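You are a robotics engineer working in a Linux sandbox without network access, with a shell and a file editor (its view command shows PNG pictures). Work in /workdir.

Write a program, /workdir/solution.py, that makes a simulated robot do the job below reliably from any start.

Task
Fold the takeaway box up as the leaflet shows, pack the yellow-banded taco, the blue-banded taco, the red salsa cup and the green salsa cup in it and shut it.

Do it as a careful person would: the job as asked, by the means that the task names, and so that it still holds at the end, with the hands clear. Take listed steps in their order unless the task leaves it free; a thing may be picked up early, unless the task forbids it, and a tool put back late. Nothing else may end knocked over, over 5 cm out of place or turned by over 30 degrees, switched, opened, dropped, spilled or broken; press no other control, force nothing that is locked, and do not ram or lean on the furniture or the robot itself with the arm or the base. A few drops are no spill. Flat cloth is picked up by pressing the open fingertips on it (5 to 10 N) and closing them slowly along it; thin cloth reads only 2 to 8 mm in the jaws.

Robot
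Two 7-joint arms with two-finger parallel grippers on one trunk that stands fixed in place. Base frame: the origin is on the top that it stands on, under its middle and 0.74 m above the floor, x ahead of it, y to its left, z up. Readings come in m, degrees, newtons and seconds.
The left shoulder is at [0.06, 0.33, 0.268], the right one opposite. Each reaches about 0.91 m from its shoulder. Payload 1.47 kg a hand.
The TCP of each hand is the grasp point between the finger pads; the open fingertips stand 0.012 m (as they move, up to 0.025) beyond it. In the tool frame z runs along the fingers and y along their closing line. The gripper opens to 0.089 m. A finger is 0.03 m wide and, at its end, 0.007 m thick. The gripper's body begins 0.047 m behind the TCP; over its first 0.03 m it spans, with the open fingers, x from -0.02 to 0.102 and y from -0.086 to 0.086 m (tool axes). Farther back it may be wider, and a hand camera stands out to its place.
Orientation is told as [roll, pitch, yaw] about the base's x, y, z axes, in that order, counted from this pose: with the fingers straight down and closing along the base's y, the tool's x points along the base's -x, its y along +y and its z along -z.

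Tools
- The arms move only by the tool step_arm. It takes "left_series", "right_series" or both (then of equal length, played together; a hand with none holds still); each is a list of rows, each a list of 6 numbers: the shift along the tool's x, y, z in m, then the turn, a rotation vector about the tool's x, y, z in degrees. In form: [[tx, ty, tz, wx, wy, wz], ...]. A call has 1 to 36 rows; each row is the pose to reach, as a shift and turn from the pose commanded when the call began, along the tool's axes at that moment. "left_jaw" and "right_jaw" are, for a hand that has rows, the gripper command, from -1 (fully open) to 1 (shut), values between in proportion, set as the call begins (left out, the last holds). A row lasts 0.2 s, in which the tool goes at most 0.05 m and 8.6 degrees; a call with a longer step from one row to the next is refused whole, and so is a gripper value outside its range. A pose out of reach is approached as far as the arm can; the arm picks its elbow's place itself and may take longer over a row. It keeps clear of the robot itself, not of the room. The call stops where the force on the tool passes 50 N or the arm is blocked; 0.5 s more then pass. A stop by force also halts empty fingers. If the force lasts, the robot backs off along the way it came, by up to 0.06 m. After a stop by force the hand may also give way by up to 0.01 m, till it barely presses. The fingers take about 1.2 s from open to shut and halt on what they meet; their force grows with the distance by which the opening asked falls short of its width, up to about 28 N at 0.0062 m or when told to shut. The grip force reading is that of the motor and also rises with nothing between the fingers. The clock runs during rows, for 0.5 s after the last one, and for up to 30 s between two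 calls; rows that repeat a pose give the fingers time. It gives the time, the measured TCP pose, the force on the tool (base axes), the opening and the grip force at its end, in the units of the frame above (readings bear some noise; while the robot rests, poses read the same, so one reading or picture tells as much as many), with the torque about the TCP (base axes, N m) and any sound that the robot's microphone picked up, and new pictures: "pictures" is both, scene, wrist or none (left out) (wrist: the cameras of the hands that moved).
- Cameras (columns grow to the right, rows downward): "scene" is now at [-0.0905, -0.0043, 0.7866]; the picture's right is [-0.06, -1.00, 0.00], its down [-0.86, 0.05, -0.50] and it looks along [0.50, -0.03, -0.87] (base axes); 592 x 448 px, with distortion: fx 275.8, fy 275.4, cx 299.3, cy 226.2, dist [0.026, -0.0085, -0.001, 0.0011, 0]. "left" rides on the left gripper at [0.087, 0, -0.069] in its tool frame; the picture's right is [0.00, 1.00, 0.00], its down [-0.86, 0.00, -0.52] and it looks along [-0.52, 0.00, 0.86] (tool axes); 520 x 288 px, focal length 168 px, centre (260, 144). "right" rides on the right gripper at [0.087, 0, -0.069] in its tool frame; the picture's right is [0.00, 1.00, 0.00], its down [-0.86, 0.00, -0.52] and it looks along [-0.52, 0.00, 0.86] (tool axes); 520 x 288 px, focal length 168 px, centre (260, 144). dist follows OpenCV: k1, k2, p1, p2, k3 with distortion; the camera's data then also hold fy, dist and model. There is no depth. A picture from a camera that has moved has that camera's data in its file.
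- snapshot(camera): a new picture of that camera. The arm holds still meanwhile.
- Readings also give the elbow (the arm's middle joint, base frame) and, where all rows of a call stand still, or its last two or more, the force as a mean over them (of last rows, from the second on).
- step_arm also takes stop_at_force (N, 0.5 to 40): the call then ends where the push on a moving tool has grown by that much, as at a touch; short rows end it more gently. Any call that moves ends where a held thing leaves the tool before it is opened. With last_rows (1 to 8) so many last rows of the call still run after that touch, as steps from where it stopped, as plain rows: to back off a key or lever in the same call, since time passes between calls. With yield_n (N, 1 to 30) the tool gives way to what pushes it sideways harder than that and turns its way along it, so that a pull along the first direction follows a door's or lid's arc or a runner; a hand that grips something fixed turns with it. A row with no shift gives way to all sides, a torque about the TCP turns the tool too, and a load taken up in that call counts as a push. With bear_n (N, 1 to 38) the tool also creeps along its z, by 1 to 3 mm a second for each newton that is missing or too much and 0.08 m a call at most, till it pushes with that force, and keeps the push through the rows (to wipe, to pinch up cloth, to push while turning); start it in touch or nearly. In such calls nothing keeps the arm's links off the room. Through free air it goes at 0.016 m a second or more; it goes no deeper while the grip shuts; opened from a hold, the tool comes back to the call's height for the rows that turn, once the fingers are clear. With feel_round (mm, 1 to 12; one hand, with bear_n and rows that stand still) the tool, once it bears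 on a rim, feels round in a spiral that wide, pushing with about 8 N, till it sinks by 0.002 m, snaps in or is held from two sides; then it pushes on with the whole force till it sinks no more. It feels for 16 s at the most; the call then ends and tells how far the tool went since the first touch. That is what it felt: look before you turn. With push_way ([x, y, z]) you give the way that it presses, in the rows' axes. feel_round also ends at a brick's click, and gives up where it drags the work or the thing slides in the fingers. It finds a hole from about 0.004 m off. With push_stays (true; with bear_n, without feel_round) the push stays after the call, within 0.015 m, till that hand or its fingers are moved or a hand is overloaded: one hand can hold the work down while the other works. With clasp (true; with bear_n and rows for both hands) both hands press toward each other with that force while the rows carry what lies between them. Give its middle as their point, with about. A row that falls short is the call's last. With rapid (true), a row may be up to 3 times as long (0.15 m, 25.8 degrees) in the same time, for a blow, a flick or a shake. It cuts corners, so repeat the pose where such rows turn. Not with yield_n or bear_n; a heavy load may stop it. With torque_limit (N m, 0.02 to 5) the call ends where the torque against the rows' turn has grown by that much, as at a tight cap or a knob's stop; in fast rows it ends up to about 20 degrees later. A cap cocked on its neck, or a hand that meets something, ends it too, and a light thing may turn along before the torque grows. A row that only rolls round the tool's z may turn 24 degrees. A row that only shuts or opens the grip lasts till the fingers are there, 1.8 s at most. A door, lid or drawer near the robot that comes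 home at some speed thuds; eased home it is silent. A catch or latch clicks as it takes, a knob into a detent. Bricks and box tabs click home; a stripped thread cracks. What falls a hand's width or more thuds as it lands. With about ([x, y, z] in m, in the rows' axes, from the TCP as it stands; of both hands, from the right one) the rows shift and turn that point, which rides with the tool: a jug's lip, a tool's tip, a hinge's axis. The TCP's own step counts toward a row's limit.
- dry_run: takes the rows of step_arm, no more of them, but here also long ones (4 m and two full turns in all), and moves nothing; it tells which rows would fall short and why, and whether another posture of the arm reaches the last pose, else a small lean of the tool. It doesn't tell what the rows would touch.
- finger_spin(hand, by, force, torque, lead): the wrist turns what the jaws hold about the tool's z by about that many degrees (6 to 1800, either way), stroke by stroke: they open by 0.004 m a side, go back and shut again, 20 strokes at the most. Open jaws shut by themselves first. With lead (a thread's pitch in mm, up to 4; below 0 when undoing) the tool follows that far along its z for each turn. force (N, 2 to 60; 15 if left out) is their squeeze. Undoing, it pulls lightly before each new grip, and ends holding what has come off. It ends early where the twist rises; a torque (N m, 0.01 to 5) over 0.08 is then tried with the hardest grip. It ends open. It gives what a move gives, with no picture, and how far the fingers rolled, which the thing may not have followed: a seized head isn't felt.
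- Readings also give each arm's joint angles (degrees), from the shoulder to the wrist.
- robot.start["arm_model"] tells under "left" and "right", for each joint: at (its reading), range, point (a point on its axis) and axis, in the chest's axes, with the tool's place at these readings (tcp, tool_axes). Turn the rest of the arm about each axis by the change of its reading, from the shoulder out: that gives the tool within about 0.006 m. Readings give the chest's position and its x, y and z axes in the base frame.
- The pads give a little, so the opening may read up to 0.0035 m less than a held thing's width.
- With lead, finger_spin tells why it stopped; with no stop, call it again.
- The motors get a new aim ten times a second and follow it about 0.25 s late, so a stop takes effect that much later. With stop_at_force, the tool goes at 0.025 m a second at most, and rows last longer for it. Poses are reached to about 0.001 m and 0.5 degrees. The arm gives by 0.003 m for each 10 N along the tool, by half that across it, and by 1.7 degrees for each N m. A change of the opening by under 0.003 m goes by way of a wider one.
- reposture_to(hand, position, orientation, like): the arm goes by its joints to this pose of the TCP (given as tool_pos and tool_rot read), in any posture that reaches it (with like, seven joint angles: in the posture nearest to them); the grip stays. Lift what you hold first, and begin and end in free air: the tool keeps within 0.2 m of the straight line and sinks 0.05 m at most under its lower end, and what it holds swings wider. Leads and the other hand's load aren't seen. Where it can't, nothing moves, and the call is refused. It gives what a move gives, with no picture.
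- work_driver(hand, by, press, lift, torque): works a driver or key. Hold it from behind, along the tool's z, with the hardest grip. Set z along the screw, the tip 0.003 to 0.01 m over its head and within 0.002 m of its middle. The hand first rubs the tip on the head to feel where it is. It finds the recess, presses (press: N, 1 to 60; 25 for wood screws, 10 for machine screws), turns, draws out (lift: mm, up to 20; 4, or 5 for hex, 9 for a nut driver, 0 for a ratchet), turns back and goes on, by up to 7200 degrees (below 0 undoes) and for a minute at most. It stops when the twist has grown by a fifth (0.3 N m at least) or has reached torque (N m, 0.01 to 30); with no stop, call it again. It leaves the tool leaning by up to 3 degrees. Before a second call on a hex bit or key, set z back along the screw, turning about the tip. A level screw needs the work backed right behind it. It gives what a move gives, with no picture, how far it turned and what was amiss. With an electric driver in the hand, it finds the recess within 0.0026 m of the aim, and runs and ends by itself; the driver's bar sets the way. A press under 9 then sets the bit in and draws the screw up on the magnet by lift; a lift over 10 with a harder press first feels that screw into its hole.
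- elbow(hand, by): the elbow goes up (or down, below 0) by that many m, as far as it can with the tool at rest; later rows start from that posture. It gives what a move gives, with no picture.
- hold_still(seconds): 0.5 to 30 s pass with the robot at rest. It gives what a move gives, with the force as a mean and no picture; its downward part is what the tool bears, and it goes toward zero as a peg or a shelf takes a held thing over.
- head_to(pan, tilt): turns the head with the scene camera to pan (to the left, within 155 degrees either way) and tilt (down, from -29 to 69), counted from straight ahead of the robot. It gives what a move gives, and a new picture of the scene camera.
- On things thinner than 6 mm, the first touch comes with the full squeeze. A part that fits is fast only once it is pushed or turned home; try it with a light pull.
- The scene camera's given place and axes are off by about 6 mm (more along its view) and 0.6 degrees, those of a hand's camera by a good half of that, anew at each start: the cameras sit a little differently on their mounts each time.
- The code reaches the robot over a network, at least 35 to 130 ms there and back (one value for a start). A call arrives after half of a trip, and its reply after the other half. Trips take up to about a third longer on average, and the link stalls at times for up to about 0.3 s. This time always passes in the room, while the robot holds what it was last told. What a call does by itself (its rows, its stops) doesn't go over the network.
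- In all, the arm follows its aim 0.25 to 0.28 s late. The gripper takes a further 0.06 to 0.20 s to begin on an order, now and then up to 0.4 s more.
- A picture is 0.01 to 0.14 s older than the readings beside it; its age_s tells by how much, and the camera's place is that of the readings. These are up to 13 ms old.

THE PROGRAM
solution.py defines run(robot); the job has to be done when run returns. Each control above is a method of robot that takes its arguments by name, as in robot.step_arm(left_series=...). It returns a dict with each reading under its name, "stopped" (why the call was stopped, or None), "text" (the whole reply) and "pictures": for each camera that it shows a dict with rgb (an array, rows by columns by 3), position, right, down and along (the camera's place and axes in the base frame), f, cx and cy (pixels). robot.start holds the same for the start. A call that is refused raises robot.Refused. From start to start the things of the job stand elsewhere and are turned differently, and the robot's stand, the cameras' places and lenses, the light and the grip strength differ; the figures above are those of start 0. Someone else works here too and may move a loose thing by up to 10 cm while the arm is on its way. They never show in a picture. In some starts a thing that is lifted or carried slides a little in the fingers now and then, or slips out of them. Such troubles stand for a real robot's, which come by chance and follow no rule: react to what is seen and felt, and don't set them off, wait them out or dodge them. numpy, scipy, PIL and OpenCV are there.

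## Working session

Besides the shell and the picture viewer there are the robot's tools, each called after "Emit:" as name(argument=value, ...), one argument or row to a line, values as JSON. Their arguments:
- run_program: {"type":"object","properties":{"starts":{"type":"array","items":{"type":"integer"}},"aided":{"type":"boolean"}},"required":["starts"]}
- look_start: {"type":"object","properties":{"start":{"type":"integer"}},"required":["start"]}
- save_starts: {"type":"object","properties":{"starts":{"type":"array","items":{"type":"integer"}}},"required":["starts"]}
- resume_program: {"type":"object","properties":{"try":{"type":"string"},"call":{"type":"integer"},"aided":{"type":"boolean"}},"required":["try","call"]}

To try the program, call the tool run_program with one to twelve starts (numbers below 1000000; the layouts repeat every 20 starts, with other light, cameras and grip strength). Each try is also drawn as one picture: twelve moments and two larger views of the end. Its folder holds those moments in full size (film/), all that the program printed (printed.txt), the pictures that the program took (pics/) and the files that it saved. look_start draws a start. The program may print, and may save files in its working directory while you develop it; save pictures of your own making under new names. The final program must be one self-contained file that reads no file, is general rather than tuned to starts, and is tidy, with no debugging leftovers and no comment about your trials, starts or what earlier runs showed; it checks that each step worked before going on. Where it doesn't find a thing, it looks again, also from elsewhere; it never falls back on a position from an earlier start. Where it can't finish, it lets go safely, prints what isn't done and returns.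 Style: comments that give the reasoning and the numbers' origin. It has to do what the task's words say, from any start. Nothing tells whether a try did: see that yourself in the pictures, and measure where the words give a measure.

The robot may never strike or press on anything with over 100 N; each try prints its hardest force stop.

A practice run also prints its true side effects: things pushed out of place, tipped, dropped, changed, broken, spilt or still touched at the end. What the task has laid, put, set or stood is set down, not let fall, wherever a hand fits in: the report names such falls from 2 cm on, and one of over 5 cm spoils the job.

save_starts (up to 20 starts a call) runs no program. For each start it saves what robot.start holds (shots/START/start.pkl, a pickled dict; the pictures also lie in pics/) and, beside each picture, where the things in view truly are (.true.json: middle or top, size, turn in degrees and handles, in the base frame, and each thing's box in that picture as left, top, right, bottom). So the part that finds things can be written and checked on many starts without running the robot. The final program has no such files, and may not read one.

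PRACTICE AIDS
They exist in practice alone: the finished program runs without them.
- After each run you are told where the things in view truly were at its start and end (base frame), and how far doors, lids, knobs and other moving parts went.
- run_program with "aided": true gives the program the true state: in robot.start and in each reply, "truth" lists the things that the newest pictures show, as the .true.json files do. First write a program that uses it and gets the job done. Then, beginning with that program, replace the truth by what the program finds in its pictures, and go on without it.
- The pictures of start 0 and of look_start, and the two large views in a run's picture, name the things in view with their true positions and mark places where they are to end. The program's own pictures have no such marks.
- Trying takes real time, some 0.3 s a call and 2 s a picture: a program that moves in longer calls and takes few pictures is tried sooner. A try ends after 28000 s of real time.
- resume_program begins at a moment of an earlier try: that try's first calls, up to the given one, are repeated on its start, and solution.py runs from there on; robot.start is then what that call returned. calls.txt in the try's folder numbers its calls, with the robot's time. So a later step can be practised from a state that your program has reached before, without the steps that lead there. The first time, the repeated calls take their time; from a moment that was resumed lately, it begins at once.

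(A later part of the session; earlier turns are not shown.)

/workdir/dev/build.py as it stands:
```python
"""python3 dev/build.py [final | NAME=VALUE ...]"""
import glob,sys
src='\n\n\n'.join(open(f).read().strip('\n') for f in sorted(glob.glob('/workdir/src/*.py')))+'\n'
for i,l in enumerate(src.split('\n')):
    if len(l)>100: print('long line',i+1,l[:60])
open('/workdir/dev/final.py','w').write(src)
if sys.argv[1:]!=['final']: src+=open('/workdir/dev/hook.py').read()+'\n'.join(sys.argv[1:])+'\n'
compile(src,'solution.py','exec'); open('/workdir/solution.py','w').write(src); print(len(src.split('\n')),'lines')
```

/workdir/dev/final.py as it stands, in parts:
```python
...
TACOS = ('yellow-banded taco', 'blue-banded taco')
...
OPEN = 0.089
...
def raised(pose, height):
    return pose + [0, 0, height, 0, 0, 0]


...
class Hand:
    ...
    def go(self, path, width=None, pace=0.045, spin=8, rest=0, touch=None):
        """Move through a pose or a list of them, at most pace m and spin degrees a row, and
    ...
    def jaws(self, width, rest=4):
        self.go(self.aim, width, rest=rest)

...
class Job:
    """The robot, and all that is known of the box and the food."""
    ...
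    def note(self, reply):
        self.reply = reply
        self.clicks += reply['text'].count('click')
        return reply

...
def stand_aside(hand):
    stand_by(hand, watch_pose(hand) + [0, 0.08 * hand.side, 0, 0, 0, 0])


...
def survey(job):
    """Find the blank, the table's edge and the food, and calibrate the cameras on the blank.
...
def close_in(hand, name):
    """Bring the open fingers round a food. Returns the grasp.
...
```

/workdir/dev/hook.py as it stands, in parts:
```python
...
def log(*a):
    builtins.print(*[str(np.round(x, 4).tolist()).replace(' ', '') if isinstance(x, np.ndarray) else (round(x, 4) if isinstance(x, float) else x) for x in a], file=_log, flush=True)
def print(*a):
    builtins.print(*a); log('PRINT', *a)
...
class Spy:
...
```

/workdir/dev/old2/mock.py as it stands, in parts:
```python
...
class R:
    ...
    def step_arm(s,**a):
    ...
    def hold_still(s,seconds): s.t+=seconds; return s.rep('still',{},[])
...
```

```bash
cd /workdir; cat > solution.py <<'E'
import numpy as np
def run(robot):
    def jaw(w): return 1-2*w/0.089
    z=0; f=open('out.txt','w')
    for w1 in (0.0378,):
      for w0 in list(np.arange(0.042,0.0891,0.001))*2:
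        robot.step_arm(right_series=[[0]*6],right_jaw=jaw(w0))
        z=0.003 if z<=0 else -0.003
        r=robot.step_arm(right_series=[[0,0,z,0,0,0]],right_jaw=jaw(w1)); t0=r['t']
        q=robot.hold_still(seconds=0.5)
        print(f"{w0*1000:.0f} {r['right_width']*1000:.1f}/{r['right_grasp_force']:.0f} {q['right_width']*1000:.1f}",file=f,flush=True)
E
```

```text
(no output)
```

Emit:
run_program(
  starts=[9],
  aided=true,
)

```text
start 9: the program ran to its end; ended at 353 s after 288 calls; force stops 0; side effects: none; picture: runs/075_start9/film.png
truly, at the start (base frame, m): takeaway box middle [0.252, 0.03, 0.002], turned 53.0 degrees; yellow-banded taco middle [0.269, -0.341, 0.014], turned 116.0 degrees; takeaway box inside top [0.248, 0.032, 0.003], turned 53.0 degrees; blue-banded taco middle [0.076, -0.187, 0.014], turned 151.0 degrees; red salsa cup middle [0.239, 0.415, 0.015], turned 137.0 degrees; green salsa cup middle [0.327, 0.348, 0.015], turned 154.0 degrees; takeaway box front wall middle [0.326, -0.026, 0.002], turned to 0.0 degrees (shut 90.0, open 0.0); takeaway box right front ear middle [0.399, 0.074, 0.002], turned to -0.0 degrees (shut 90.0, open 0.0); takeaway box right inner wall middle [0.367, 0.183, 0.002], turned to 0.0 degrees (shut 90.0, open 0.0); takeaway box left front ear middle [0.251, -0.124, 0.002], turned to -0.0 degrees (shut 90.0, open 0.0); takeaway box right wall top middle [0.348, 0.158, 0.002], turned to 0.0 degrees (shut 90.0, open 0.0); takeaway box right outer wall middle [0.328, 0.132, 0.002], turned to 0.0 degrees (shut 90.0, open 0.0); takeaway box right back ear middle [0.252, 0.184, 0.002], turned to 0.0 degrees (shut 90.0, open 0.0); takeaway box right lid wing middle [0.168, 0.228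, 0.002], turned to 0.0 degrees (shut 90.0, open 0.0); takeaway box left outer wall middle [0.175, -0.072, 0.002], turned to 0.0 degrees (shut 90.0, open 0.0); takeaway box left wall top middle [0.156, -0.098, 0.002], turned to 0.0 degrees (shut 90.0, open 0.0)
truly, at the end (base frame, m): takeaway box middle [0.252, 0.03, 0.002], turned 53.0 degrees; yellow-banded taco middle [0.269, -0.341, 0.014], turned 116.0 degrees; takeaway box inside top [0.248, 0.032, 0.003], turned 53.0 degrees; blue-banded taco middle [0.076, -0.187, 0.014], turned 151.0 degrees; red salsa cup middle [0.239, 0.415, 0.015], turned 137.0 degrees; green salsa cup middle [0.327, 0.348, 0.015], turned 154.0 degrees; takeaway box front wall middle [0.326, -0.026, 0.002], turned to 0.0 degrees (shut 90.0, open 0.0); takeaway box right front ear middle [0.399, 0.074, 0.002], turned to -0.0 degrees (shut 90.0, open 0.0); takeaway box right inner wall middle [0.367, 0.183, 0.002], turned to 0.0 degrees (shut 90.0, open 0.0); takeaway box left front ear middle [0.251, -0.124, 0.002], turned to -0.0 degrees (shut 90.0, open 0.0); takeaway box right wall top middle [0.348, 0.158, 0.002], turned to 0.0 degrees (shut 90.0, open 0.0); takeaway box right outer wall middle [0.328, 0.132, 0.002], turned to 0.0 degrees (shut 90.0, open 0.0); takeaway box right back ear middle [0.252, 0.184, 0.002], turned to 0.0 degrees (shut 90.0, open 0.0); takeaway box right lid wing middle [0.168, 0.228, 0.002], turned to 0.0 degrees (shut 90.0, open 0.0); takeaway box left outer wall middle [0.175, -0.072, 0.002], turned to 0.0 degrees (shut 90.0, open 0.0); takeaway box left wall top middle [0.156, -0.098, 0.002], turned to 0.0 degrees (shut 90.0, open 0.0)
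truly, parts that move: takeaway box front wall turns from 90 (shut) to 0 (open) degrees: 0 at the start, 0 to 0 on the way, 0 at the end; takeaway box right front ear turns from 90 (shut) to 0 (open) degrees: -0 at the start, -0 to -0 on the way, -0 at the end; takeaway box right inner wall turns from 90 (shut) to 0 (open) degrees: 0 at the start, 0 to 0 on the way, 0 at the end; takeaway box left front ear turns from 90 (shut) to 0 (open) degrees: -0 at the start, -0 to -0 on the way, -0 at the end; takeaway box right wall top turns from 90 (shut) to 0 (open) degrees: 0 at the start, 0 to 0 on the way, 0 at the end; takeaway box right outer wall turns from 90 (shut) to 0 (open) degrees: 0 at the start, 0 to 0 on the way, 0 at the end; takeaway box right back ear turns from 90 (shut) to 0 (open) degrees: 0 at the start, 0 to 0 on the way, 0 at the end; takeaway box right lid wing turns from 90 (shut) to 0 (open) degrees: 0 at the start, 0 to 0 on the way, 0 at the end
```

```bash
cd /workdir; sort -n runs/075_start9/out.txt | paste - - - - - - 
```

```text
42 37.7/0 37.7	42 38.2/0 38.2	43 37.7/0 37.7	43 38.0/0 38.0	44 37.6/0 37.6	44 38.1/0 38.1
45 37.4/0 37.4	45 38.3/0 38.3	46 37.6/0 37.6	46 38.2/0 38.2	47 37.6/0 37.6	47 37.6/0 37.6
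48 37.6/0 37.6	48 38.2/0 38.2	49 37.3/0 37.3	49 38.0/0 38.0	50 37.6/0 37.6	50 38.2/0 38.2
51 37.4/0 37.4	51 37.9/0 37.9	52 37.7/0 37.7	52 37.8/0 37.8	53 37.4/0 37.4	53 38.2/0 38.2
54 37.5/0 37.5	54 37.9/0 37.9	55 37.7/0 37.7	55 38.0/0 38.0	56 37.5/0 37.5	56 38.2/0 38.2
57 37.6/0 37.6	57 38.0/0 38.0	58 37.7/0 37.7	58 38.2/0 38.2	59 37.6/0 37.6	59 38.0/0 38.0
60 37.5/0 37.5	60 37.9/0 37.9	61 37.6/0 37.6	61 38.2/0 38.2	62 37.4/0 37.4	62 38.0/0 38.0
63 37.9/0 37.9	63 38.1/0 38.1	64 37.6/0 37.6	64 38.2/0 38.2	65 37.4/0 37.4	65 38.1/0 38.1
66 37.5/0 37.5	66 37.8/0 37.8	67 37.7/0 37.7	67 37.9/0 37.9	68 37.6/0 37.6	68 37.8/0 37.8
69 37.5/0 37.5	69 37.8/0 37.8	70 37.5/0 37.5	70 37.9/0 37.9	71 37.8/0 37.8	71 38.2/0 38.2
72 37.5/0 37.5	72 37.9/0 37.9	73 37.6/0 37.6	73 37.9/0 37.9	74 37.8/0 37.8	74 38.0/0 38.0
75 37.5/0 37.5	75 37.9/0 37.9	76 37.6/0 37.6	76 37.9/0 37.9	77 37.6/0 37.6	77 38.2/0 38.2
78 37.8/0 37.8	78 38.1/0 38.1	79 37.9/0 37.9	79 37.9/0 37.9	80 37.6/0 37.6	80 38.2/0 38.2
81 37.4/0 37.4	81 37.6/0 37.6	82 37.3/0 37.3	82 37.7/0 37.7	83 37.7/0 37.7	83 37.9/0 37.9
84 37.5/0 37.5	84 37.6/0 37.6	85 37.9/0 37.9	85 38.2/0 38.2	86 38.2/0 38.2	86 48.1/2 38.1
87 37.8/0 37.8	87 38.2/0 38.2	88 38.0/0 38.0	88 38.0/0 38.0	89 37.5/0 37.5	89 37.8/0 37.8
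```

```bash
cd /workdir; cat > /tmp/exp.py <<'E'
def run(robot):
    job=Job(Spy(robot)); survey(job)
    for name in TACOS:
        hand=job.right; stand_aside(job.left)
        try: g=close_in(hand,name)
        except Upset as e: log('X',e); continue
        log('GRASP',name,g)
        for w0 in (0.041,0.043,0.048,0.063):
            o=[]
            for i in range(8):
                hand.jaws(w0,1)
                r=job.note(job.robot.step_arm(right_series=[[0]*6]*5,right_jaw=1-2*0.0372/OPEN))
                o.append(f"{hand.width*1000:.1f}/{hand.grip:.1f}{'!' if r['stopped'] else ''}")
            log('EXP',w0,*o)
        hand.jaws(0.06); hand.go(raised(hand.aim,0.09))
E
python3 dev/build.py; cat /tmp/exp.py >> solution.py
```

```text
1960 lines
```

Emit:
run_program(
  starts=[9,7],
  aided=true,
)

```text
start 9: the program ran to its end; ended at 287 s after 166 calls; force stops 0; side effects: none; picture: runs/076_start9/film.png
truly, at the start (base frame, m): takeaway box middle [0.252, 0.03, 0.002], turned 53.0 degrees; yellow-banded taco middle [0.269, -0.341, 0.014], turned 116.0 degrees; takeaway box inside top [0.248, 0.032, 0.003], turned 53.0 degrees; blue-banded taco middle [0.076, -0.187, 0.014], turned 151.0 degrees; red salsa cup middle [0.239, 0.415, 0.015], turned 137.0 degrees; green salsa cup middle [0.327, 0.348, 0.015], turned 154.0 degrees; takeaway box front wall middle [0.326, -0.026, 0.002], turned to 0.0 degrees (shut 90.0, open 0.0); takeaway box right front ear middle [0.399, 0.074, 0.002], turned to -0.0 degrees (shut 90.0, open 0.0); takeaway box right inner wall middle [0.367, 0.183, 0.002], turned to 0.0 degrees (shut 90.0, open 0.0); takeaway box left front ear middle [0.251, -0.124, 0.002], turned to -0.0 degrees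 (shut 90.0, open 0.0); takeaway box right wall top middle [0.348, 0.158, 0.002], turned to 0.0 degrees (shut 90.0, open 0.0); takeaway box right outer wall middle [0.328, 0.132, 0.002], turned to 0.0 degrees (shut 90.0, open 0.0); takeaway box right back ear middle [0.252, 0.184, 0.002], turned to 0.0 degrees (shut 90.0, open 0.0); takeaway box right lid wing middle [0.168, 0.228, 0.002], turned to 0.0 degrees (shut 90.0, open 0.0); takeaway box left outer wall middle [0.175, -0.072, 0.002], turned to 0.0 degrees (shut 90.0, open 0.0); takeaway box left wall top middle [0.156, -0.098, 0.002], turned to 0.0 degrees (shut 90.0, open 0.0)
truly, at the end (base frame, m): takeaway box middle [0.252, 0.03, 0.002], turned 53.0 degrees; yellow-banded taco middle [0.267, -0.341, 0.014], turned 115.0 degrees; takeaway box inside top [0.248, 0.032, 0.003], turned 53.0 degrees; blue-banded taco middle [0.08, -0.186, 0.014], turned 148.0 degrees; red salsa cup middle [0.239, 0.415, 0.015], turned 137.0 degrees; green salsa cup middle [0.327, 0.348, 0.015], turned 154.0 degrees; takeaway box left inner wall middle [0.137, -0.124, 0.002], turned to 0.0 degrees (shut 90.0, open 0.0); takeaway box left wall top middle [0.156, -0.098, 0.002], turned to 0.0 degrees (shut 90.0, open 0.0); takeaway box left outer wall middle [0.175, -0.072, 0.002], turned to 0.0 degrees (shut 90.0, open 0.0); takeaway box right inner wall middle [0.367, 0.183, 0.002], turned to 0.0 degrees (shut 90.0, open 0.0); takeaway box left back ear middle [0.104, -0.014, 0.002], turned to 0.0 degrees (shut 90.0, open 0.0); takeaway box right wall top middle [0.348, 0.158, 0.002], turned to 0.0 degrees (shut 90.0, open 0.0); takeaway box left front ear middle [0.251, -0.124, 0.002], turned to -0.0 degrees (shut 90.0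, open 0.0); takeaway box right back ear middle [0.252, 0.184, 0.002], turned to 0.0 degrees (shut 90.0, open 0.0); takeaway box right outer wall middle [0.328, 0.132, 0.002], turned to 0.0 degrees (shut 90.0, open 0.0); takeaway box left lid wing middle [0.038, 0.055, 0.002], turned to 0.0 degrees (shut 90.0, open 0.0)
truly, parts that move: takeaway box front wall turns from 90 (shut) to 0 (open) degrees: 0 at the start, 0 to 0 on the way, 0 at the end; takeaway box right front ear turns from 90 (shut) to 0 (open) degrees: -0 at the start, -0 to -0 on the way, -0 at the end; takeaway box right inner wall turns from 90 (shut) to 0 (open) degrees: 0 at the start, 0 to 0 on the way, 0 at the end; takeaway box left front ear turns from 90 (shut) to 0 (open) degrees: -0 at the start, -0 to -0 on the way, -0 at the end; takeaway box right wall top turns from 90 (shut) to 0 (open) degrees: 0 at the start, 0 to 0 on the way, 0 at the end; takeaway box right outer wall turns from 90 (shut) to 0 (open) degrees: 0 at the start, 0 to 0 on the way, 0 at the end; takeaway box right back ear turns from 90 (shut) to 0 (open) degrees: 0 at the start, 0 to 0 on the way, 0 at the end; takeaway box right lid wing turns from 90 (shut) to 0 (open) degrees: 0 at the start, 0 to 0 on the way, 0 at the end

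start 7: the program ran to its end; ended at 284 s after 166 calls; force stops 0; side effects: none; picture: runs/076_start7/film.png
truly, at the start (base frame, m): takeaway box middle [0.276, 0.055, 0.002], turned 64.0 degrees; yellow-banded taco middle [0.079, -0.192, 0.014], turned 58.0 degrees; takeaway box inside top [0.272, 0.056, 0.003], turned 64.0 degrees; blue-banded taco middle [0.269, -0.307, 0.014], turned -139.0 degrees; red salsa cup middle [0.346, 0.324, 0.015], turned 79.0 degrees; green salsa cup middle [0.202, 0.375, 0.015], turned -73.0 degrees; takeaway box left front ear middle [0.305, -0.096, 0.002], turned to -0.0 degrees (shut 90.0, open 0.0); takeaway box front wall middle [0.359, 0.014, 0.002], turned to 0.0 degrees (shut 90.0, open 0.0); takeaway box right inner wall middle [0.359, 0.227, 0.002], turned to 0.0 degrees (shut 90.0, open 0.0); takeaway box right wall top middle [0.345, 0.199, 0.002], turned to 0.0 degrees (shut 90.0, open 0.0); takeaway box right outer wall middle [0.331, 0.169, 0.002], turned to 0.0 degrees (shut 90.0, open 0.0); takeaway box left outer wall middle [0.22, -0.06, 0.002], turned to 0.0 degrees (shut 90.0, open 0.0); takeaway box right back ear middle [0.247, 0.206, 0.002], turned to 0.0 degrees (shut 90.0, open 0.0); takeaway box left wall top middle [0.206, -0.089, 0.002], turned to 0.0 degrees (shut 90.0, open 0.0); takeaway box left inner wall middle [0.192, -0.118, 0.002], turned to 0.0 degrees (shut 90.0, open 0.0); takeaway box right front ear middle [0.412, 0.126, 0.002], turned to -0.0 degrees (shut 90.0, open 0.0)
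truly, at the end (base frame, m): takeaway box middle [0.276, 0.055, 0.002], turned 64.0 degrees; yellow-banded taco middle [0.079, -0.192, 0.014], turned 57.0 degrees; takeaway box inside top [0.272, 0.056, 0.003], turned 64.0 degrees; blue-banded taco middle [0.269, -0.307, 0.014], turned -138.0 degrees; red salsa cup middle [0.346, 0.324, 0.015], turned 79.0 degrees; green salsa cup middle [0.202, 0.375, 0.015], turned -73.0 degrees; takeaway box right inner wall middle [0.359, 0.227, 0.002], turned to 0.0 degrees (shut 90.0, open 0.0); takeaway box right wall top middle [0.345, 0.199, 0.002], turned to 0.0 degrees (shut 90.0, open 0.0); takeaway box right outer wall middle [0.331, 0.169, 0.002], turned to 0.0 degrees (shut 90.0, open 0.0); takeaway box right back ear middle [0.247, 0.206, 0.002], turned to 0.0 degrees (shut 90.0, open 0.0); takeaway box left inner wall middle [0.192, -0.118, 0.002], turned to 0.0 degrees (shut 90.0, open 0.0); takeaway box left front ear middle [0.305, -0.096, 0.002], turned to -0.0 degrees (shut 90.0, open 0.0); takeaway box left wall top middle [0.206, -0.089, 0.002], turned to 0.0 degrees (shut 90.0, open 0.0); takeaway box right front ear middle [0.412, 0.126, 0.002], turned to -0.0 degrees (shut 90.0, open 0.0); takeaway box left outer wall middle [0.22, -0.06, 0.002], turned to 0.0 degrees (shut 90.0, open 0.0); takeaway box right lid wing middle [0.155, 0.233, 0.002], turned to 0.0 degrees (shut 90.0, open 0.0)
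truly, parts that move: takeaway box left front ear turns from 90 (shut) to 0 (open) degrees: -0 at the start, -0 to -0 on the way, -0 at the end; takeaway box front wall turns from 90 (shut) to 0 (open) degrees: 0 at the start, 0 to 0 on the way, 0 at the end; takeaway box right inner wall turns from 90 (shut) to 0 (open) degrees: 0 at the start, 0 to 0 on the way, 0 at the end; takeaway box right wall top turns from 90 (shut) to 0 (open) degrees: 0 at the start, 0 to 0 on the way, 0 at the end; takeaway box right outer wall turns from 90 (shut) to 0 (open) degrees: 0 at the start, 0 to 0 on the way, 0 at the end; takeaway box left outer wall turns from 90 (shut) to 0 (open) degrees: 0 at the start, 0 to 0 on the way, 0 at the end; takeaway box right back ear turns from 90 (shut) to 0 (open) degrees: 0 at the start, 0 to 0 on the way, 0 at the end; takeaway box left wall top turns from 90 (shut) to 0 (open) degrees: 0 at the start, 0 to 0 on the way, 0 at the end
```

```bash
cd /workdir; grep -h "EXP\|GRASP\|^X" runs/076_*/log.txt
```

```text
GRASP yellow-banded taco (np.float64(57.0), np.float64(28.0), np.float64(0.0))
EXP 0.041 38.5/2.7 38.5/2.5 37.4/10.3 38.5/2.7 38.4/4.0 38.5/2.9 38.4/2.9 37.9/2.4
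EXP 0.043 38.4/2.5 38.5/2.8 38.6/2.0 37.3/1.1! 37.6/0.0 37.7/0.0 37.9/0.4 37.5/0.0
EXP 0.048 37.6/0.1 37.6/0.1 37.4/0.0 37.8/0.0 37.6/0.0 37.7/0.0 37.2/0.1 37.7/0.1
EXP 0.063 37.7/0.2 37.7/0.0 37.4/0.0 37.7/0.0 37.2/0.2 37.4/0.0 38.0/0.1 37.7/0.0
GRASP blue-banded taco (np.float64(42.0), np.float64(12.0), np.float64(0.0))
EXP 0.041 38.5/3.5 38.3/2.1 38.0/1.7! 38.2/1.3 38.1/2.0 37.9/1.9 38.1/2.1 38.1/2.3
EXP 0.043 38.3/1.8 38.1/2.8 38.0/2.0 38.1/2.2 38.0/1.6 38.1/2.4 37.8/2.2 38.0/2.4
EXP 0.048 37.7/2.0 38.2/2.6 37.9/1.4 38.1/2.1 38.0/2.4 38.0/2.1 38.1/2.6 38.3/2.6
EXP 0.063 37.8/2.5 38.1/2.3 38.1/2.3 38.1/2.2 38.1/2.1 38.1/1.5 37.9/2.0 38.3/2.2
GRASP yellow-banded taco (np.float64(-65.0), np.float64(20.0), np.float64(0.0))
EXP 0.041 37.9/4.0 37.8/3.6 37.7/3.7 37.9/3.5 38.0/3.3 37.7/3.2 37.8/4.2 38.3/2.8
EXP 0.043 37.5/4.8 38.1/3.1 37.8/2.8 38.4/2.9 40.0/0.1! 37.5/1.7 37.6/1.2 37.1/1.4
EXP 0.048 37.7/1.3 38.0/0.1 37.5/1.5 37.7/0.5 37.0/2.0 37.7/0.6 37.9/0.5 37.7/1.6
EXP 0.063 37.6/0.8 37.9/0.5 37.5/1.4 37.6/0.7 37.2/2.0 37.6/1.1 38.0/0.5 37.4/1.3
GRASP blue-banded taco (np.float64(150.0), np.float64(28.0), np.float64(-8.0))
EXP 0.041 38.8/8.7 38.9/7.3 39.0/7.9 39.3/6.1 38.8/7.9 38.8/7.9 38.7/7.7 38.7/8.1
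EXP 0.043 38.8/8.8 38.8/7.6 38.9/8.1 38.6/8.1 38.6/8.2 38.9/8.4 39.1/6.2 38.9/7.7
EXP 0.048 38.7/7.3 39.2/6.0 38.7/6.9 38.6/8.1 38.7/7.7 38.7/7.9 38.4/8.3 38.9/8.6
EXP 0.063 38.9/8.4 39.0/6.6 39.2/6.0 39.1/5.8 38.7/7.6 38.8/8.4 38.6/8.2 39.1/8.0
```

```bash
cd /workdir; cat > /tmp/exp.py <<'E'
def run(robot):
    job=Job(Spy(robot)); survey(job)
    for name in TACOS:
        hand=job.right; stand_aside(job.left)
        try: g=close_in(hand,name)
        except Upset as e: log('X',e); continue
        log('GRASP',name,np.array(g))
        ask=0.0359+(0.0013 if g[2] else 0)
        for w0 in (0.063,0.05,0.063,0.05):
            o=[]
            for i in range(10):
                hand.jaws(w0,0)
                r=job.note(job.robot.step_arm(right_series=[[0]*6]*5,right_jaw=1-2*ask/OPEN))
                o.append(f"{hand.width*1000:.1f}/{hand.grip:.1f}{'!' if r['stopped'] else ''}")
            log('EXP',w0,*o)
        hand.jaws(0.06); hand.go(raised(hand.aim,0.09))
E
python3 dev/build.py; cat /tmp/exp.py >> solution.py
```

```text
1960 lines
```

Emit:
run_program(
  starts=[9,7,17],
  aided=true,
)

```text
start 9: the program ran to its end; ended at 342 s after 199 calls; force stops 0; side effects: none; picture: runs/077_start9/film.png
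truly, at the start (base frame, m): takeaway box middle [0.252, 0.03, 0.002], turned 53.0 degrees; yellow-banded taco middle [0.269, -0.341, 0.014], turned 116.0 degrees; takeaway box inside top [0.248, 0.032, 0.003], turned 53.0 degrees; blue-banded taco middle [0.076, -0.187, 0.014], turned 151.0 degrees; red salsa cup middle [0.239, 0.415, 0.015], turned 137.0 degrees; green salsa cup middle [0.327, 0.348, 0.015], turned 154.0 degrees; takeaway box front wall middle [0.326, -0.026, 0.002], turned to 0.0 degrees (shut 90.0, open 0.0); takeaway box right front ear middle [0.399, 0.074, 0.002], turned to -0.0 degrees (shut 90.0, open 0.0); takeaway box right inner wall middle [0.367, 0.183, 0.002], turned to 0.0 degrees (shut 90.0, open 0.0); takeaway box left front ear middle [0.251, -0.124, 0.002], turned to -0.0 degrees (shut 90.0, open 0.0); takeaway box right wall top middle [0.348, 0.158, 0.002], turned to 0.0 degrees (shut 90.0, open 0.0); takeaway box right outer wall middle [0.328, 0.132, 0.002], turned to 0.0 degrees (shut 90.0, open 0.0); takeaway box right back ear middle [0.252, 0.184, 0.002], turned to 0.0 degrees (shut 90.0, open 0.0); takeaway box right lid wing middle [0.168, 0.228, 0.002], turned to 0.0 degrees (shut 90.0, open 0.0); takeaway box left outer wall middle [0.175, -0.072, 0.002], turned to 0.0 degrees (shut 90.0, open 0.0); takeaway box left wall top middle [0.156, -0.098, 0.002], turned to 0.0 degrees (shut 90.0, open 0.0)
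truly, at the end (base frame, m): takeaway box middle [0.252, 0.03, 0.002], turned 53.0 degrees; yellow-banded taco middle [0.268, -0.34, 0.014], turned 115.0 degrees; takeaway box inside top [0.248, 0.032, 0.003], turned 53.0 degrees; blue-banded taco middle [0.08, -0.187, 0.014], turned 149.0 degrees; red salsa cup middle [0.239, 0.415, 0.015], turned 137.0 degrees; green salsa cup middle [0.327, 0.348, 0.015], turned 154.0 degrees; takeaway box left inner wall middle [0.137, -0.124, 0.002], turned to 0.0 degrees (shut 90.0, open 0.0); takeaway box left wall top middle [0.156, -0.098, 0.002], turned to 0.0 degrees (shut 90.0, open 0.0); takeaway box left outer wall middle [0.175, -0.072, 0.002], turned to 0.0 degrees (shut 90.0, open 0.0); takeaway box right inner wall middle [0.367, 0.183, 0.002], turned to 0.0 degrees (shut 90.0, open 0.0); takeaway box left back ear middle [0.104, -0.014, 0.002], turned to 0.0 degrees (shut 90.0, open 0.0); takeaway box right wall top middle [0.348, 0.158, 0.002], turned to 0.0 degrees (shut 90.0, open 0.0); takeaway box left front ear middle [0.251, -0.124, 0.002], turned to -0.0 degrees (shut 90.0, open 0.0); takeaway box right back ear middle [0.252, 0.184, 0.002], turned to 0.0 degrees (shut 90.0, open 0.0); takeaway box right outer wall middle [0.328, 0.132, 0.002], turned to 0.0 degrees (shut 90.0, open 0.0); takeaway box left lid wing middle [0.038, 0.055, 0.002], turned to 0.0 degrees (shut 90.0, open 0.0)
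truly, parts that move: takeaway box front wall turns from 90 (shut) to 0 (open) degrees: 0 at the start, 0 to 0 on the way, 0 at the end; takeaway box right front ear turns from 90 (shut) to 0 (open) degrees: -0 at the start, -0 to -0 on the way, -0 at the end; takeaway box right inner wall turns from 90 (shut) to 0 (open) degrees: 0 at the start, 0 to 0 on the way, 0 at the end; takeaway box left front ear turns from 90 (shut) to 0 (open) degrees: -0 at the start, -0 to -0 on the way, -0 at the end; takeaway box right wall top turns from 90 (shut) to 0 (open) degrees: 0 at the start, 0 to 0 on the way, 0 at the end; takeaway box right outer wall turns from 90 (shut) to 0 (open) degrees: 0 at the start, 0 to 0 on the way, 0 at the end; takeaway box right back ear turns from 90 (shut) to 0 (open) degrees: 0 at the start, 0 to 0 on the way, 0 at the end; takeaway box right lid wing turns from 90 (shut) to 0 (open) degrees: 0 at the start, 0 to 0 on the way, 0 at the end

start 7: the program ran to its end; ended at 337 s after 198 calls; force stops 0; side effects: none; picture: runs/077_start7/film.png
truly, at the start (base frame, m): takeaway box middle [0.276, 0.055, 0.002], turned 64.0 degrees; yellow-banded taco middle [0.079, -0.192, 0.014], turned 58.0 degrees; takeaway box inside top [0.272, 0.056, 0.003], turned 64.0 degrees; blue-banded taco middle [0.269, -0.307, 0.014], turned -139.0 degrees; red salsa cup middle [0.346, 0.324, 0.015], turned 79.0 degrees; green salsa cup middle [0.202, 0.375, 0.015], turned -73.0 degrees; takeaway box left front ear middle [0.305, -0.096, 0.002], turned to -0.0 degrees (shut 90.0, open 0.0); takeaway box front wall middle [0.359, 0.014, 0.002], turned to 0.0 degrees (shut 90.0, open 0.0); takeaway box right inner wall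 middle [0.359, 0.227, 0.002], turned to 0.0 degrees (shut 90.0, open 0.0); takeaway box right wall top middle [0.345, 0.199, 0.002], turned to 0.0 degrees (shut 90.0, open 0.0); takeaway box right outer wall middle [0.331, 0.169, 0.002], turned to 0.0 degrees (shut 90.0, open 0.0); takeaway box left outer wall middle [0.22, -0.06, 0.002], turned to 0.0 degrees (shut 90.0, open 0.0); takeaway box right back ear middle [0.247, 0.206, 0.002], turned to 0.0 degrees (shut 90.0, open 0.0); takeaway box left wall top middle [0.206, -0.089, 0.002], turned to 0.0 degrees (shut 90.0, open 0.0); takeaway box left inner wall middle [0.192, -0.118, 0.002], turned to 0.0 degrees (shut 90.0, open 0.0); takeaway box right front ear middle [0.412, 0.126, 0.002], turned to -0.0 degrees (shut 90.0, open 0.0)
truly, at the end (base frame, m): takeaway box middle [0.276, 0.055, 0.002], turned 64.0 degrees; yellow-banded taco middle [0.079, -0.192, 0.014], turned 57.0 degrees; takeaway box inside top [0.272, 0.056, 0.003], turned 64.0 degrees; blue-banded taco middle [0.269, -0.308, 0.014], turned -138.0 degrees; red salsa cup middle [0.346, 0.324, 0.015], turned 79.0 degrees; green salsa cup middle [0.202, 0.375, 0.015], turned -73.0 degrees; takeaway box right inner wall middle [0.359, 0.227, 0.002], turned to 0.0 degrees (shut 90.0, open 0.0); takeaway box right wall top middle [0.345, 0.199, 0.002], turned to 0.0 degrees (shut 90.0, open 0.0); takeaway box right outer wall middle [0.331, 0.169, 0.002], turned to 0.0 degrees (shut 90.0, open 0.0); takeaway box right back ear middle [0.247, 0.206, 0.002], turned to 0.0 degrees (shut 90.0, open 0.0); takeaway box left inner wall middle [0.192, -0.118, 0.002], turned to 0.0 degrees (shut 90.0, open 0.0); takeaway box left front ear middle [0.305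, -0.096, 0.002], turned to -0.0 degrees (shut 90.0, open 0.0); takeaway box right front ear middle [0.412, 0.126, 0.002], turned to -0.0 degrees (shut 90.0, open 0.0); takeaway box left wall top middle [0.206, -0.089, 0.002], turned to 0.0 degrees (shut 90.0, open 0.0); takeaway box right lid wing middle [0.155, 0.233, 0.002], turned to 0.0 degrees (shut 90.0, open 0.0); takeaway box left outer wall middle [0.22, -0.06, 0.002], turned to 0.0 degrees (shut 90.0, open 0.0)
truly, parts that move: takeaway box left front ear turns from 90 (shut) to 0 (open) degrees: -0 at the start, -0 to -0 on the way, -0 at the end; takeaway box front wall turns from 90 (shut) to 0 (open) degrees: 0 at the start, 0 to 0 on the way, 0 at the end; takeaway box right inner wall turns from 90 (shut) to 0 (open) degrees: 0 at the start, 0 to 0 on the way, 0 at the end; takeaway box right wall top turns from 90 (shut) to 0 (open) degrees: 0 at the start, 0 to 0 on the way, 0 at the end; takeaway box right outer wall turns from 90 (shut) to 0 (open) degrees: 0 at the start, 0 to 0 on the way, 0 at the end; takeaway box left outer wall turns from 90 (shut) to 0 (open) degrees: 0 at the start, 0 to 0 on the way, 0 at the end; takeaway box right back ear turns from 90 (shut) to 0 (open) degrees: 0 at the start, 0 to 0 on the way, 0 at the end; takeaway box left wall top turns from 90 (shut) to 0 (open) degrees: 0 at the start, 0 to 0 on the way, 0 at the end

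start 17: the program ran to its end; ended at 329 s after 198 calls; force stops 0; side effects: none; picture: runs/077_start17/film.png
truly, at the start (base frame, m): takeaway box middle [0.251, 0.046, 0.002], turned 106.0 degrees; yellow-banded taco middle [0.274, -0.207, 0.014], turned -153.0 degrees; takeaway box inside top [0.247, 0.044, 0.003], turned 106.0 degrees; blue-banded taco middle [0.325, -0.338, 0.014], turned -36.0 degrees; red salsa cup middle [0.304, 0.354, 0.015], turned 84.0 degrees; green salsa cup middle [0.215, 0.402, 0.015], turned 51.0 degrees; takeaway box left front ear middle [0.374, -0.047, 0.002], turned to -0.0 degrees (shut 90.0, open 0.0); takeaway box left inner wall middle [0.305, -0.138, 0.002], turned to 0.0 degrees (shut 90.0, open 0.0); takeaway box right front ear middle [0.305, 0.19, 0.002], turned to -0.0 degrees (shut 90.0, open 0.0); takeaway box left wall top middle [0.296, -0.108, 0.002], turned to 0.0 degrees (shut 90.0, open 0.0); takeaway box left outer wall middle [0.287, -0.077, 0.002], turned to 0.0 degrees (shut 90.0, open 0.0); takeaway box front wall middle [0.34, 0.072, 0.002], turned to 0.0 degrees (shut 90.0, open 0.0); takeaway box left back ear middle [0.198, -0.099, 0.002], turned to 0.0 degrees (shut 90.0, open 0.0); takeaway box right wall top middle [0.206, 0.199, 0.002], turned to 0.0 degrees (shut 90.0, open 0.0); takeaway box right inner wall middle [0.198, 0.23, 0.002], turned to 0.0 degrees (shut 90.0, open 0.0); takeaway box right outer wall middle [0.215, 0.168, 0.002], turned to 0.0 degrees (shut 90.0, open 0.0)
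truly, at the end (base frame, m): takeaway box middle [0.251, 0.046, 0.002], turned 106.0 degrees; yellow-banded taco middle [0.274, -0.208, 0.014], turned -153.0 degrees; takeaway box inside top [0.247, 0.044, 0.003], turned 106.0 degrees; blue-banded taco middle [0.325, -0.338, 0.014], turned -36.0 degrees; red salsa cup middle [0.304, 0.354, 0.015], turned 84.0 degrees; green salsa cup middle [0.215, 0.402, 0.015], turned 51.0 degrees; takeaway box right front ear middle [0.305, 0.19, 0.002], turned to -0.0 degrees (shut 90.0, open 0.0); takeaway box left inner wall middle [0.305, -0.138, 0.002], turned to 0.0 degrees (shut 90.0, open 0.0); takeaway box right inner wall middle [0.198, 0.23, 0.002], turned to 0.0 degrees (shut 90.0, open 0.0); takeaway box right wall top middle [0.206, 0.199, 0.002], turned to 0.0 degrees (shut 90.0, open 0.0); takeaway box right outer wall middle [0.215, 0.168, 0.002], turned to 0.0 degrees (shut 90.0, open 0.0); takeaway box left wall top middle [0.296, -0.108, 0.002], turned to 0.0 degrees (shut 90.0, open 0.0); takeaway box front wall middle [0.34, 0.072, 0.002], turned to 0.0 degrees (shut 90.0, open 0.0); takeaway box left outer wall middle [0.287, -0.077, 0.002], turned to 0.0 degrees (shut 90.0, open 0.0); takeaway box left back ear middle [0.198, -0.099, 0.002], turned to 0.0 degrees (shut 90.0, open 0.0); takeaway box left front ear middle [0.374, -0.047, 0.002], turned to -0.0 degrees (shut 90.0, open 0.0)
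truly, parts that move: takeaway box left front ear turns from 90 (shut) to 0 (open) degrees: -0 at the start, -0 to -0 on the way, -0 at the end; takeaway box left inner wall turns from 90 (shut) to 0 (open) degrees: 0 at the start, 0 to 0 on the way, 0 at the end; takeaway box right front ear turns from 90 (shut) to 0 (open) degrees: -0 at the start, -0 to -0 on the way, -0 at the end; takeaway box left wall top turns from 90 (shut) to 0 (open) degrees: 0 at the start, 0 to 0 on the way, 0 at the end; takeaway box left outer wall turns from 90 (shut) to 0 (open) degrees: 0 at the start, 0 to 0 on the way, 0 at the end; takeaway box front wall turns from 90 (shut) to 0 (open) degrees: 0 at the start, 0 to 0 on the way, 0 at the end; takeaway box left back ear turns from 90 (shut) to 0 (open) degrees: 0 at the start, 0 to 0 on the way, 0 at the end; takeaway box right wall top turns from 90 (shut) to 0 (open) degrees: 0 at the start, 0 to 0 on the way, 0 at the end
```

```bash
cd /workdir; grep -h "EXP\|GRASP\|^X" runs/077_*/log.txt
```

```text
GRASP yellow-banded taco [27.0,12.0,0.0]
EXP 0.063 38.2/5.0 38.1/5.2 38.0/5.4 38.0/5.4 37.8/5.4 38.0/5.3 38.0/5.1 38.0/6.2 38.1/5.6 38.4/5.8
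EXP 0.05 38.2/5.3 38.1/5.8 37.9/6.1 38.0/5.0 38.2/5.7 38.2/5.8 37.9/5.4 37.9/5.8 38.2/5.6 38.0/5.5
EXP 0.063 38.1/5.5 38.1/5.8 38.1/6.0 38.2/5.6 38.0/6.1 37.9/5.4 38.4/5.4 37.9/5.5 38.1/5.8 38.1/5.5
EXP 0.05 38.1/5.3 38.0/5.4 37.9/6.1 38.1/5.7 38.0/5.4 37.6/5.3 38.2/5.4 38.1/5.1 38.0/5.7 38.2/5.9
GRASP blue-banded taco [-36.0,12.0,0.0]
EXP 0.063 37.8/5.1 37.9/5.5 38.0/6.2 38.0/5.4 37.8/5.6 38.2/5.6 37.9/5.5 37.9/5.6 38.0/5.7 38.1/5.8
EXP 0.05 37.9/5.2 38.0/5.4 37.9/5.4 38.2/5.1 37.8/5.3 38.1/5.5 38.1/5.7 38.0/6.0 38.0/5.6 37.7/5.7
EXP 0.063 38.1/5.4 38.2/5.1 38.1/5.9 37.9/5.4 37.9/5.2 37.8/6.1 38.0/5.0 37.9/5.3 38.1/5.5 38.2/5.8
EXP 0.05 38.1/5.9 38.1/5.4 38.2/5.0 37.9/5.7 37.7/5.1 38.0/5.0 37.8/5.6 38.0/5.6 37.8/5.7 38.3/5.1
GRASP yellow-banded taco [57.0,28.0,0.0]
EXP 0.063 37.9/5.7 38.0/6.4 37.9/6.3 37.9/6.2 38.2/6.2 37.9/5.9 37.8/6.0 38.0/6.5 38.1/6.3 38.1/6.6
EXP 0.05 38.2/6.2 37.9/5.9 37.9/5.8 38.1/6.5 37.8/6.3 37.8/6.2 38.2/6.5 37.9/6.0 37.9/6.3 38.0/6.0
EXP 0.063 38.1/6.5 38.1/6.5 38.1/5.9 37.8/6.3 37.8/5.9 38.2/5.7 38.1/6.3 38.3/5.8 38.0/6.7 37.8/6.4
EXP 0.05 37.9/6.4 38.0/6.1 38.1/6.2 37.8/6.3 38.2/6.3 38.0/7.0 38.0/6.4 37.9/6.5 38.0/5.9 38.1/6.5
GRASP blue-banded taco [42.0,12.0,0.0]
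EXP 0.063 38.1/6.5 37.9/6.3 38.2/6.3 37.9/6.6 37.7/6.2 38.0/6.3 37.6/6.0 38.1/6.0 38.1/6.4 38.2/6.5
EXP 0.05 38.0/5.9 37.9/6.1 38.1/6.7 38.2/6.0 38.2/6.2 38.2/6.6 38.0/6.6 38.0/6.7 38.1/6.3 37.8/6.1
EXP 0.063 37.9/5.6 38.1/6.4 38.0/7.0 38.0/6.5 37.8/6.2 38.1/6.1 37.6/6.4 38.0/6.6 37.8/6.5 38.0/6.2
EXP 0.05 38.1/6.1 38.1/5.9 38.0/6.8 38.1/6.6 37.7/6.7 37.8/6.3 38.2/7.0 38.4/6.1 38.1/6.0 38.0/6.3
GRASP yellow-banded taco [-65.0,20.0,0.0]
EXP 0.063 37.5/8.2 37.6/8.2 37.4/8.0 37.8/8.1 37.5/7.2 37.5/7.6 37.5/8.3 37.5/7.5 37.3/7.5 37.6/7.4
EXP 0.05 37.6/7.4 37.7/8.5 37.5/8.1 37.5/7.6 37.6/7.7 37.8/7.4 37.3/7.4 37.8/7.8 37.5/7.7 37.5/7.6
EXP 0.063 37.4/8.1 37.8/7.8 37.4/7.4 37.8/7.2 37.7/6.9 37.8/7.7 37.7/7.6 37.8/8.3 37.7/6.9 37.7/8.2
EXP 0.05 37.4/7.3 37.5/8.0 37.8/7.7 37.5/7.6 37.5/7.9 37.6/7.6 37.7/8.3 37.6/7.7 37.5/7.6 38.0/7.8
GRASP blue-banded taco [150.0,28.0,-8.0]
EXP 0.063 39.3/7.0 39.3/6.1 39.0/6.1 39.0/5.6 39.1/5.0 39.4/5.7 39.1/5.7 39.2/5.9 38.9/7.2 38.9/8.2
EXP 0.05 38.6/8.6 38.8/7.5 38.9/8.2 39.1/7.0 39.2/5.7 39.1/5.9 38.7/7.7 38.8/8.0 38.8/7.9 39.1/6.0
EXP 0.063 39.1/5.5 38.8/7.2 38.9/8.2 38.8/8.7 38.8/7.8 38.9/7.8 38.7/8.0 38.8/9.2 38.8/7.5 39.0/8.6
EXP 0.05 39.3/6.7 38.8/7.4 38.8/7.8 38.7/9.0 39.1/8.4 38.8/8.6 38.8/8.2 38.8/8.6 38.6/6.4 38.7/7.8
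```

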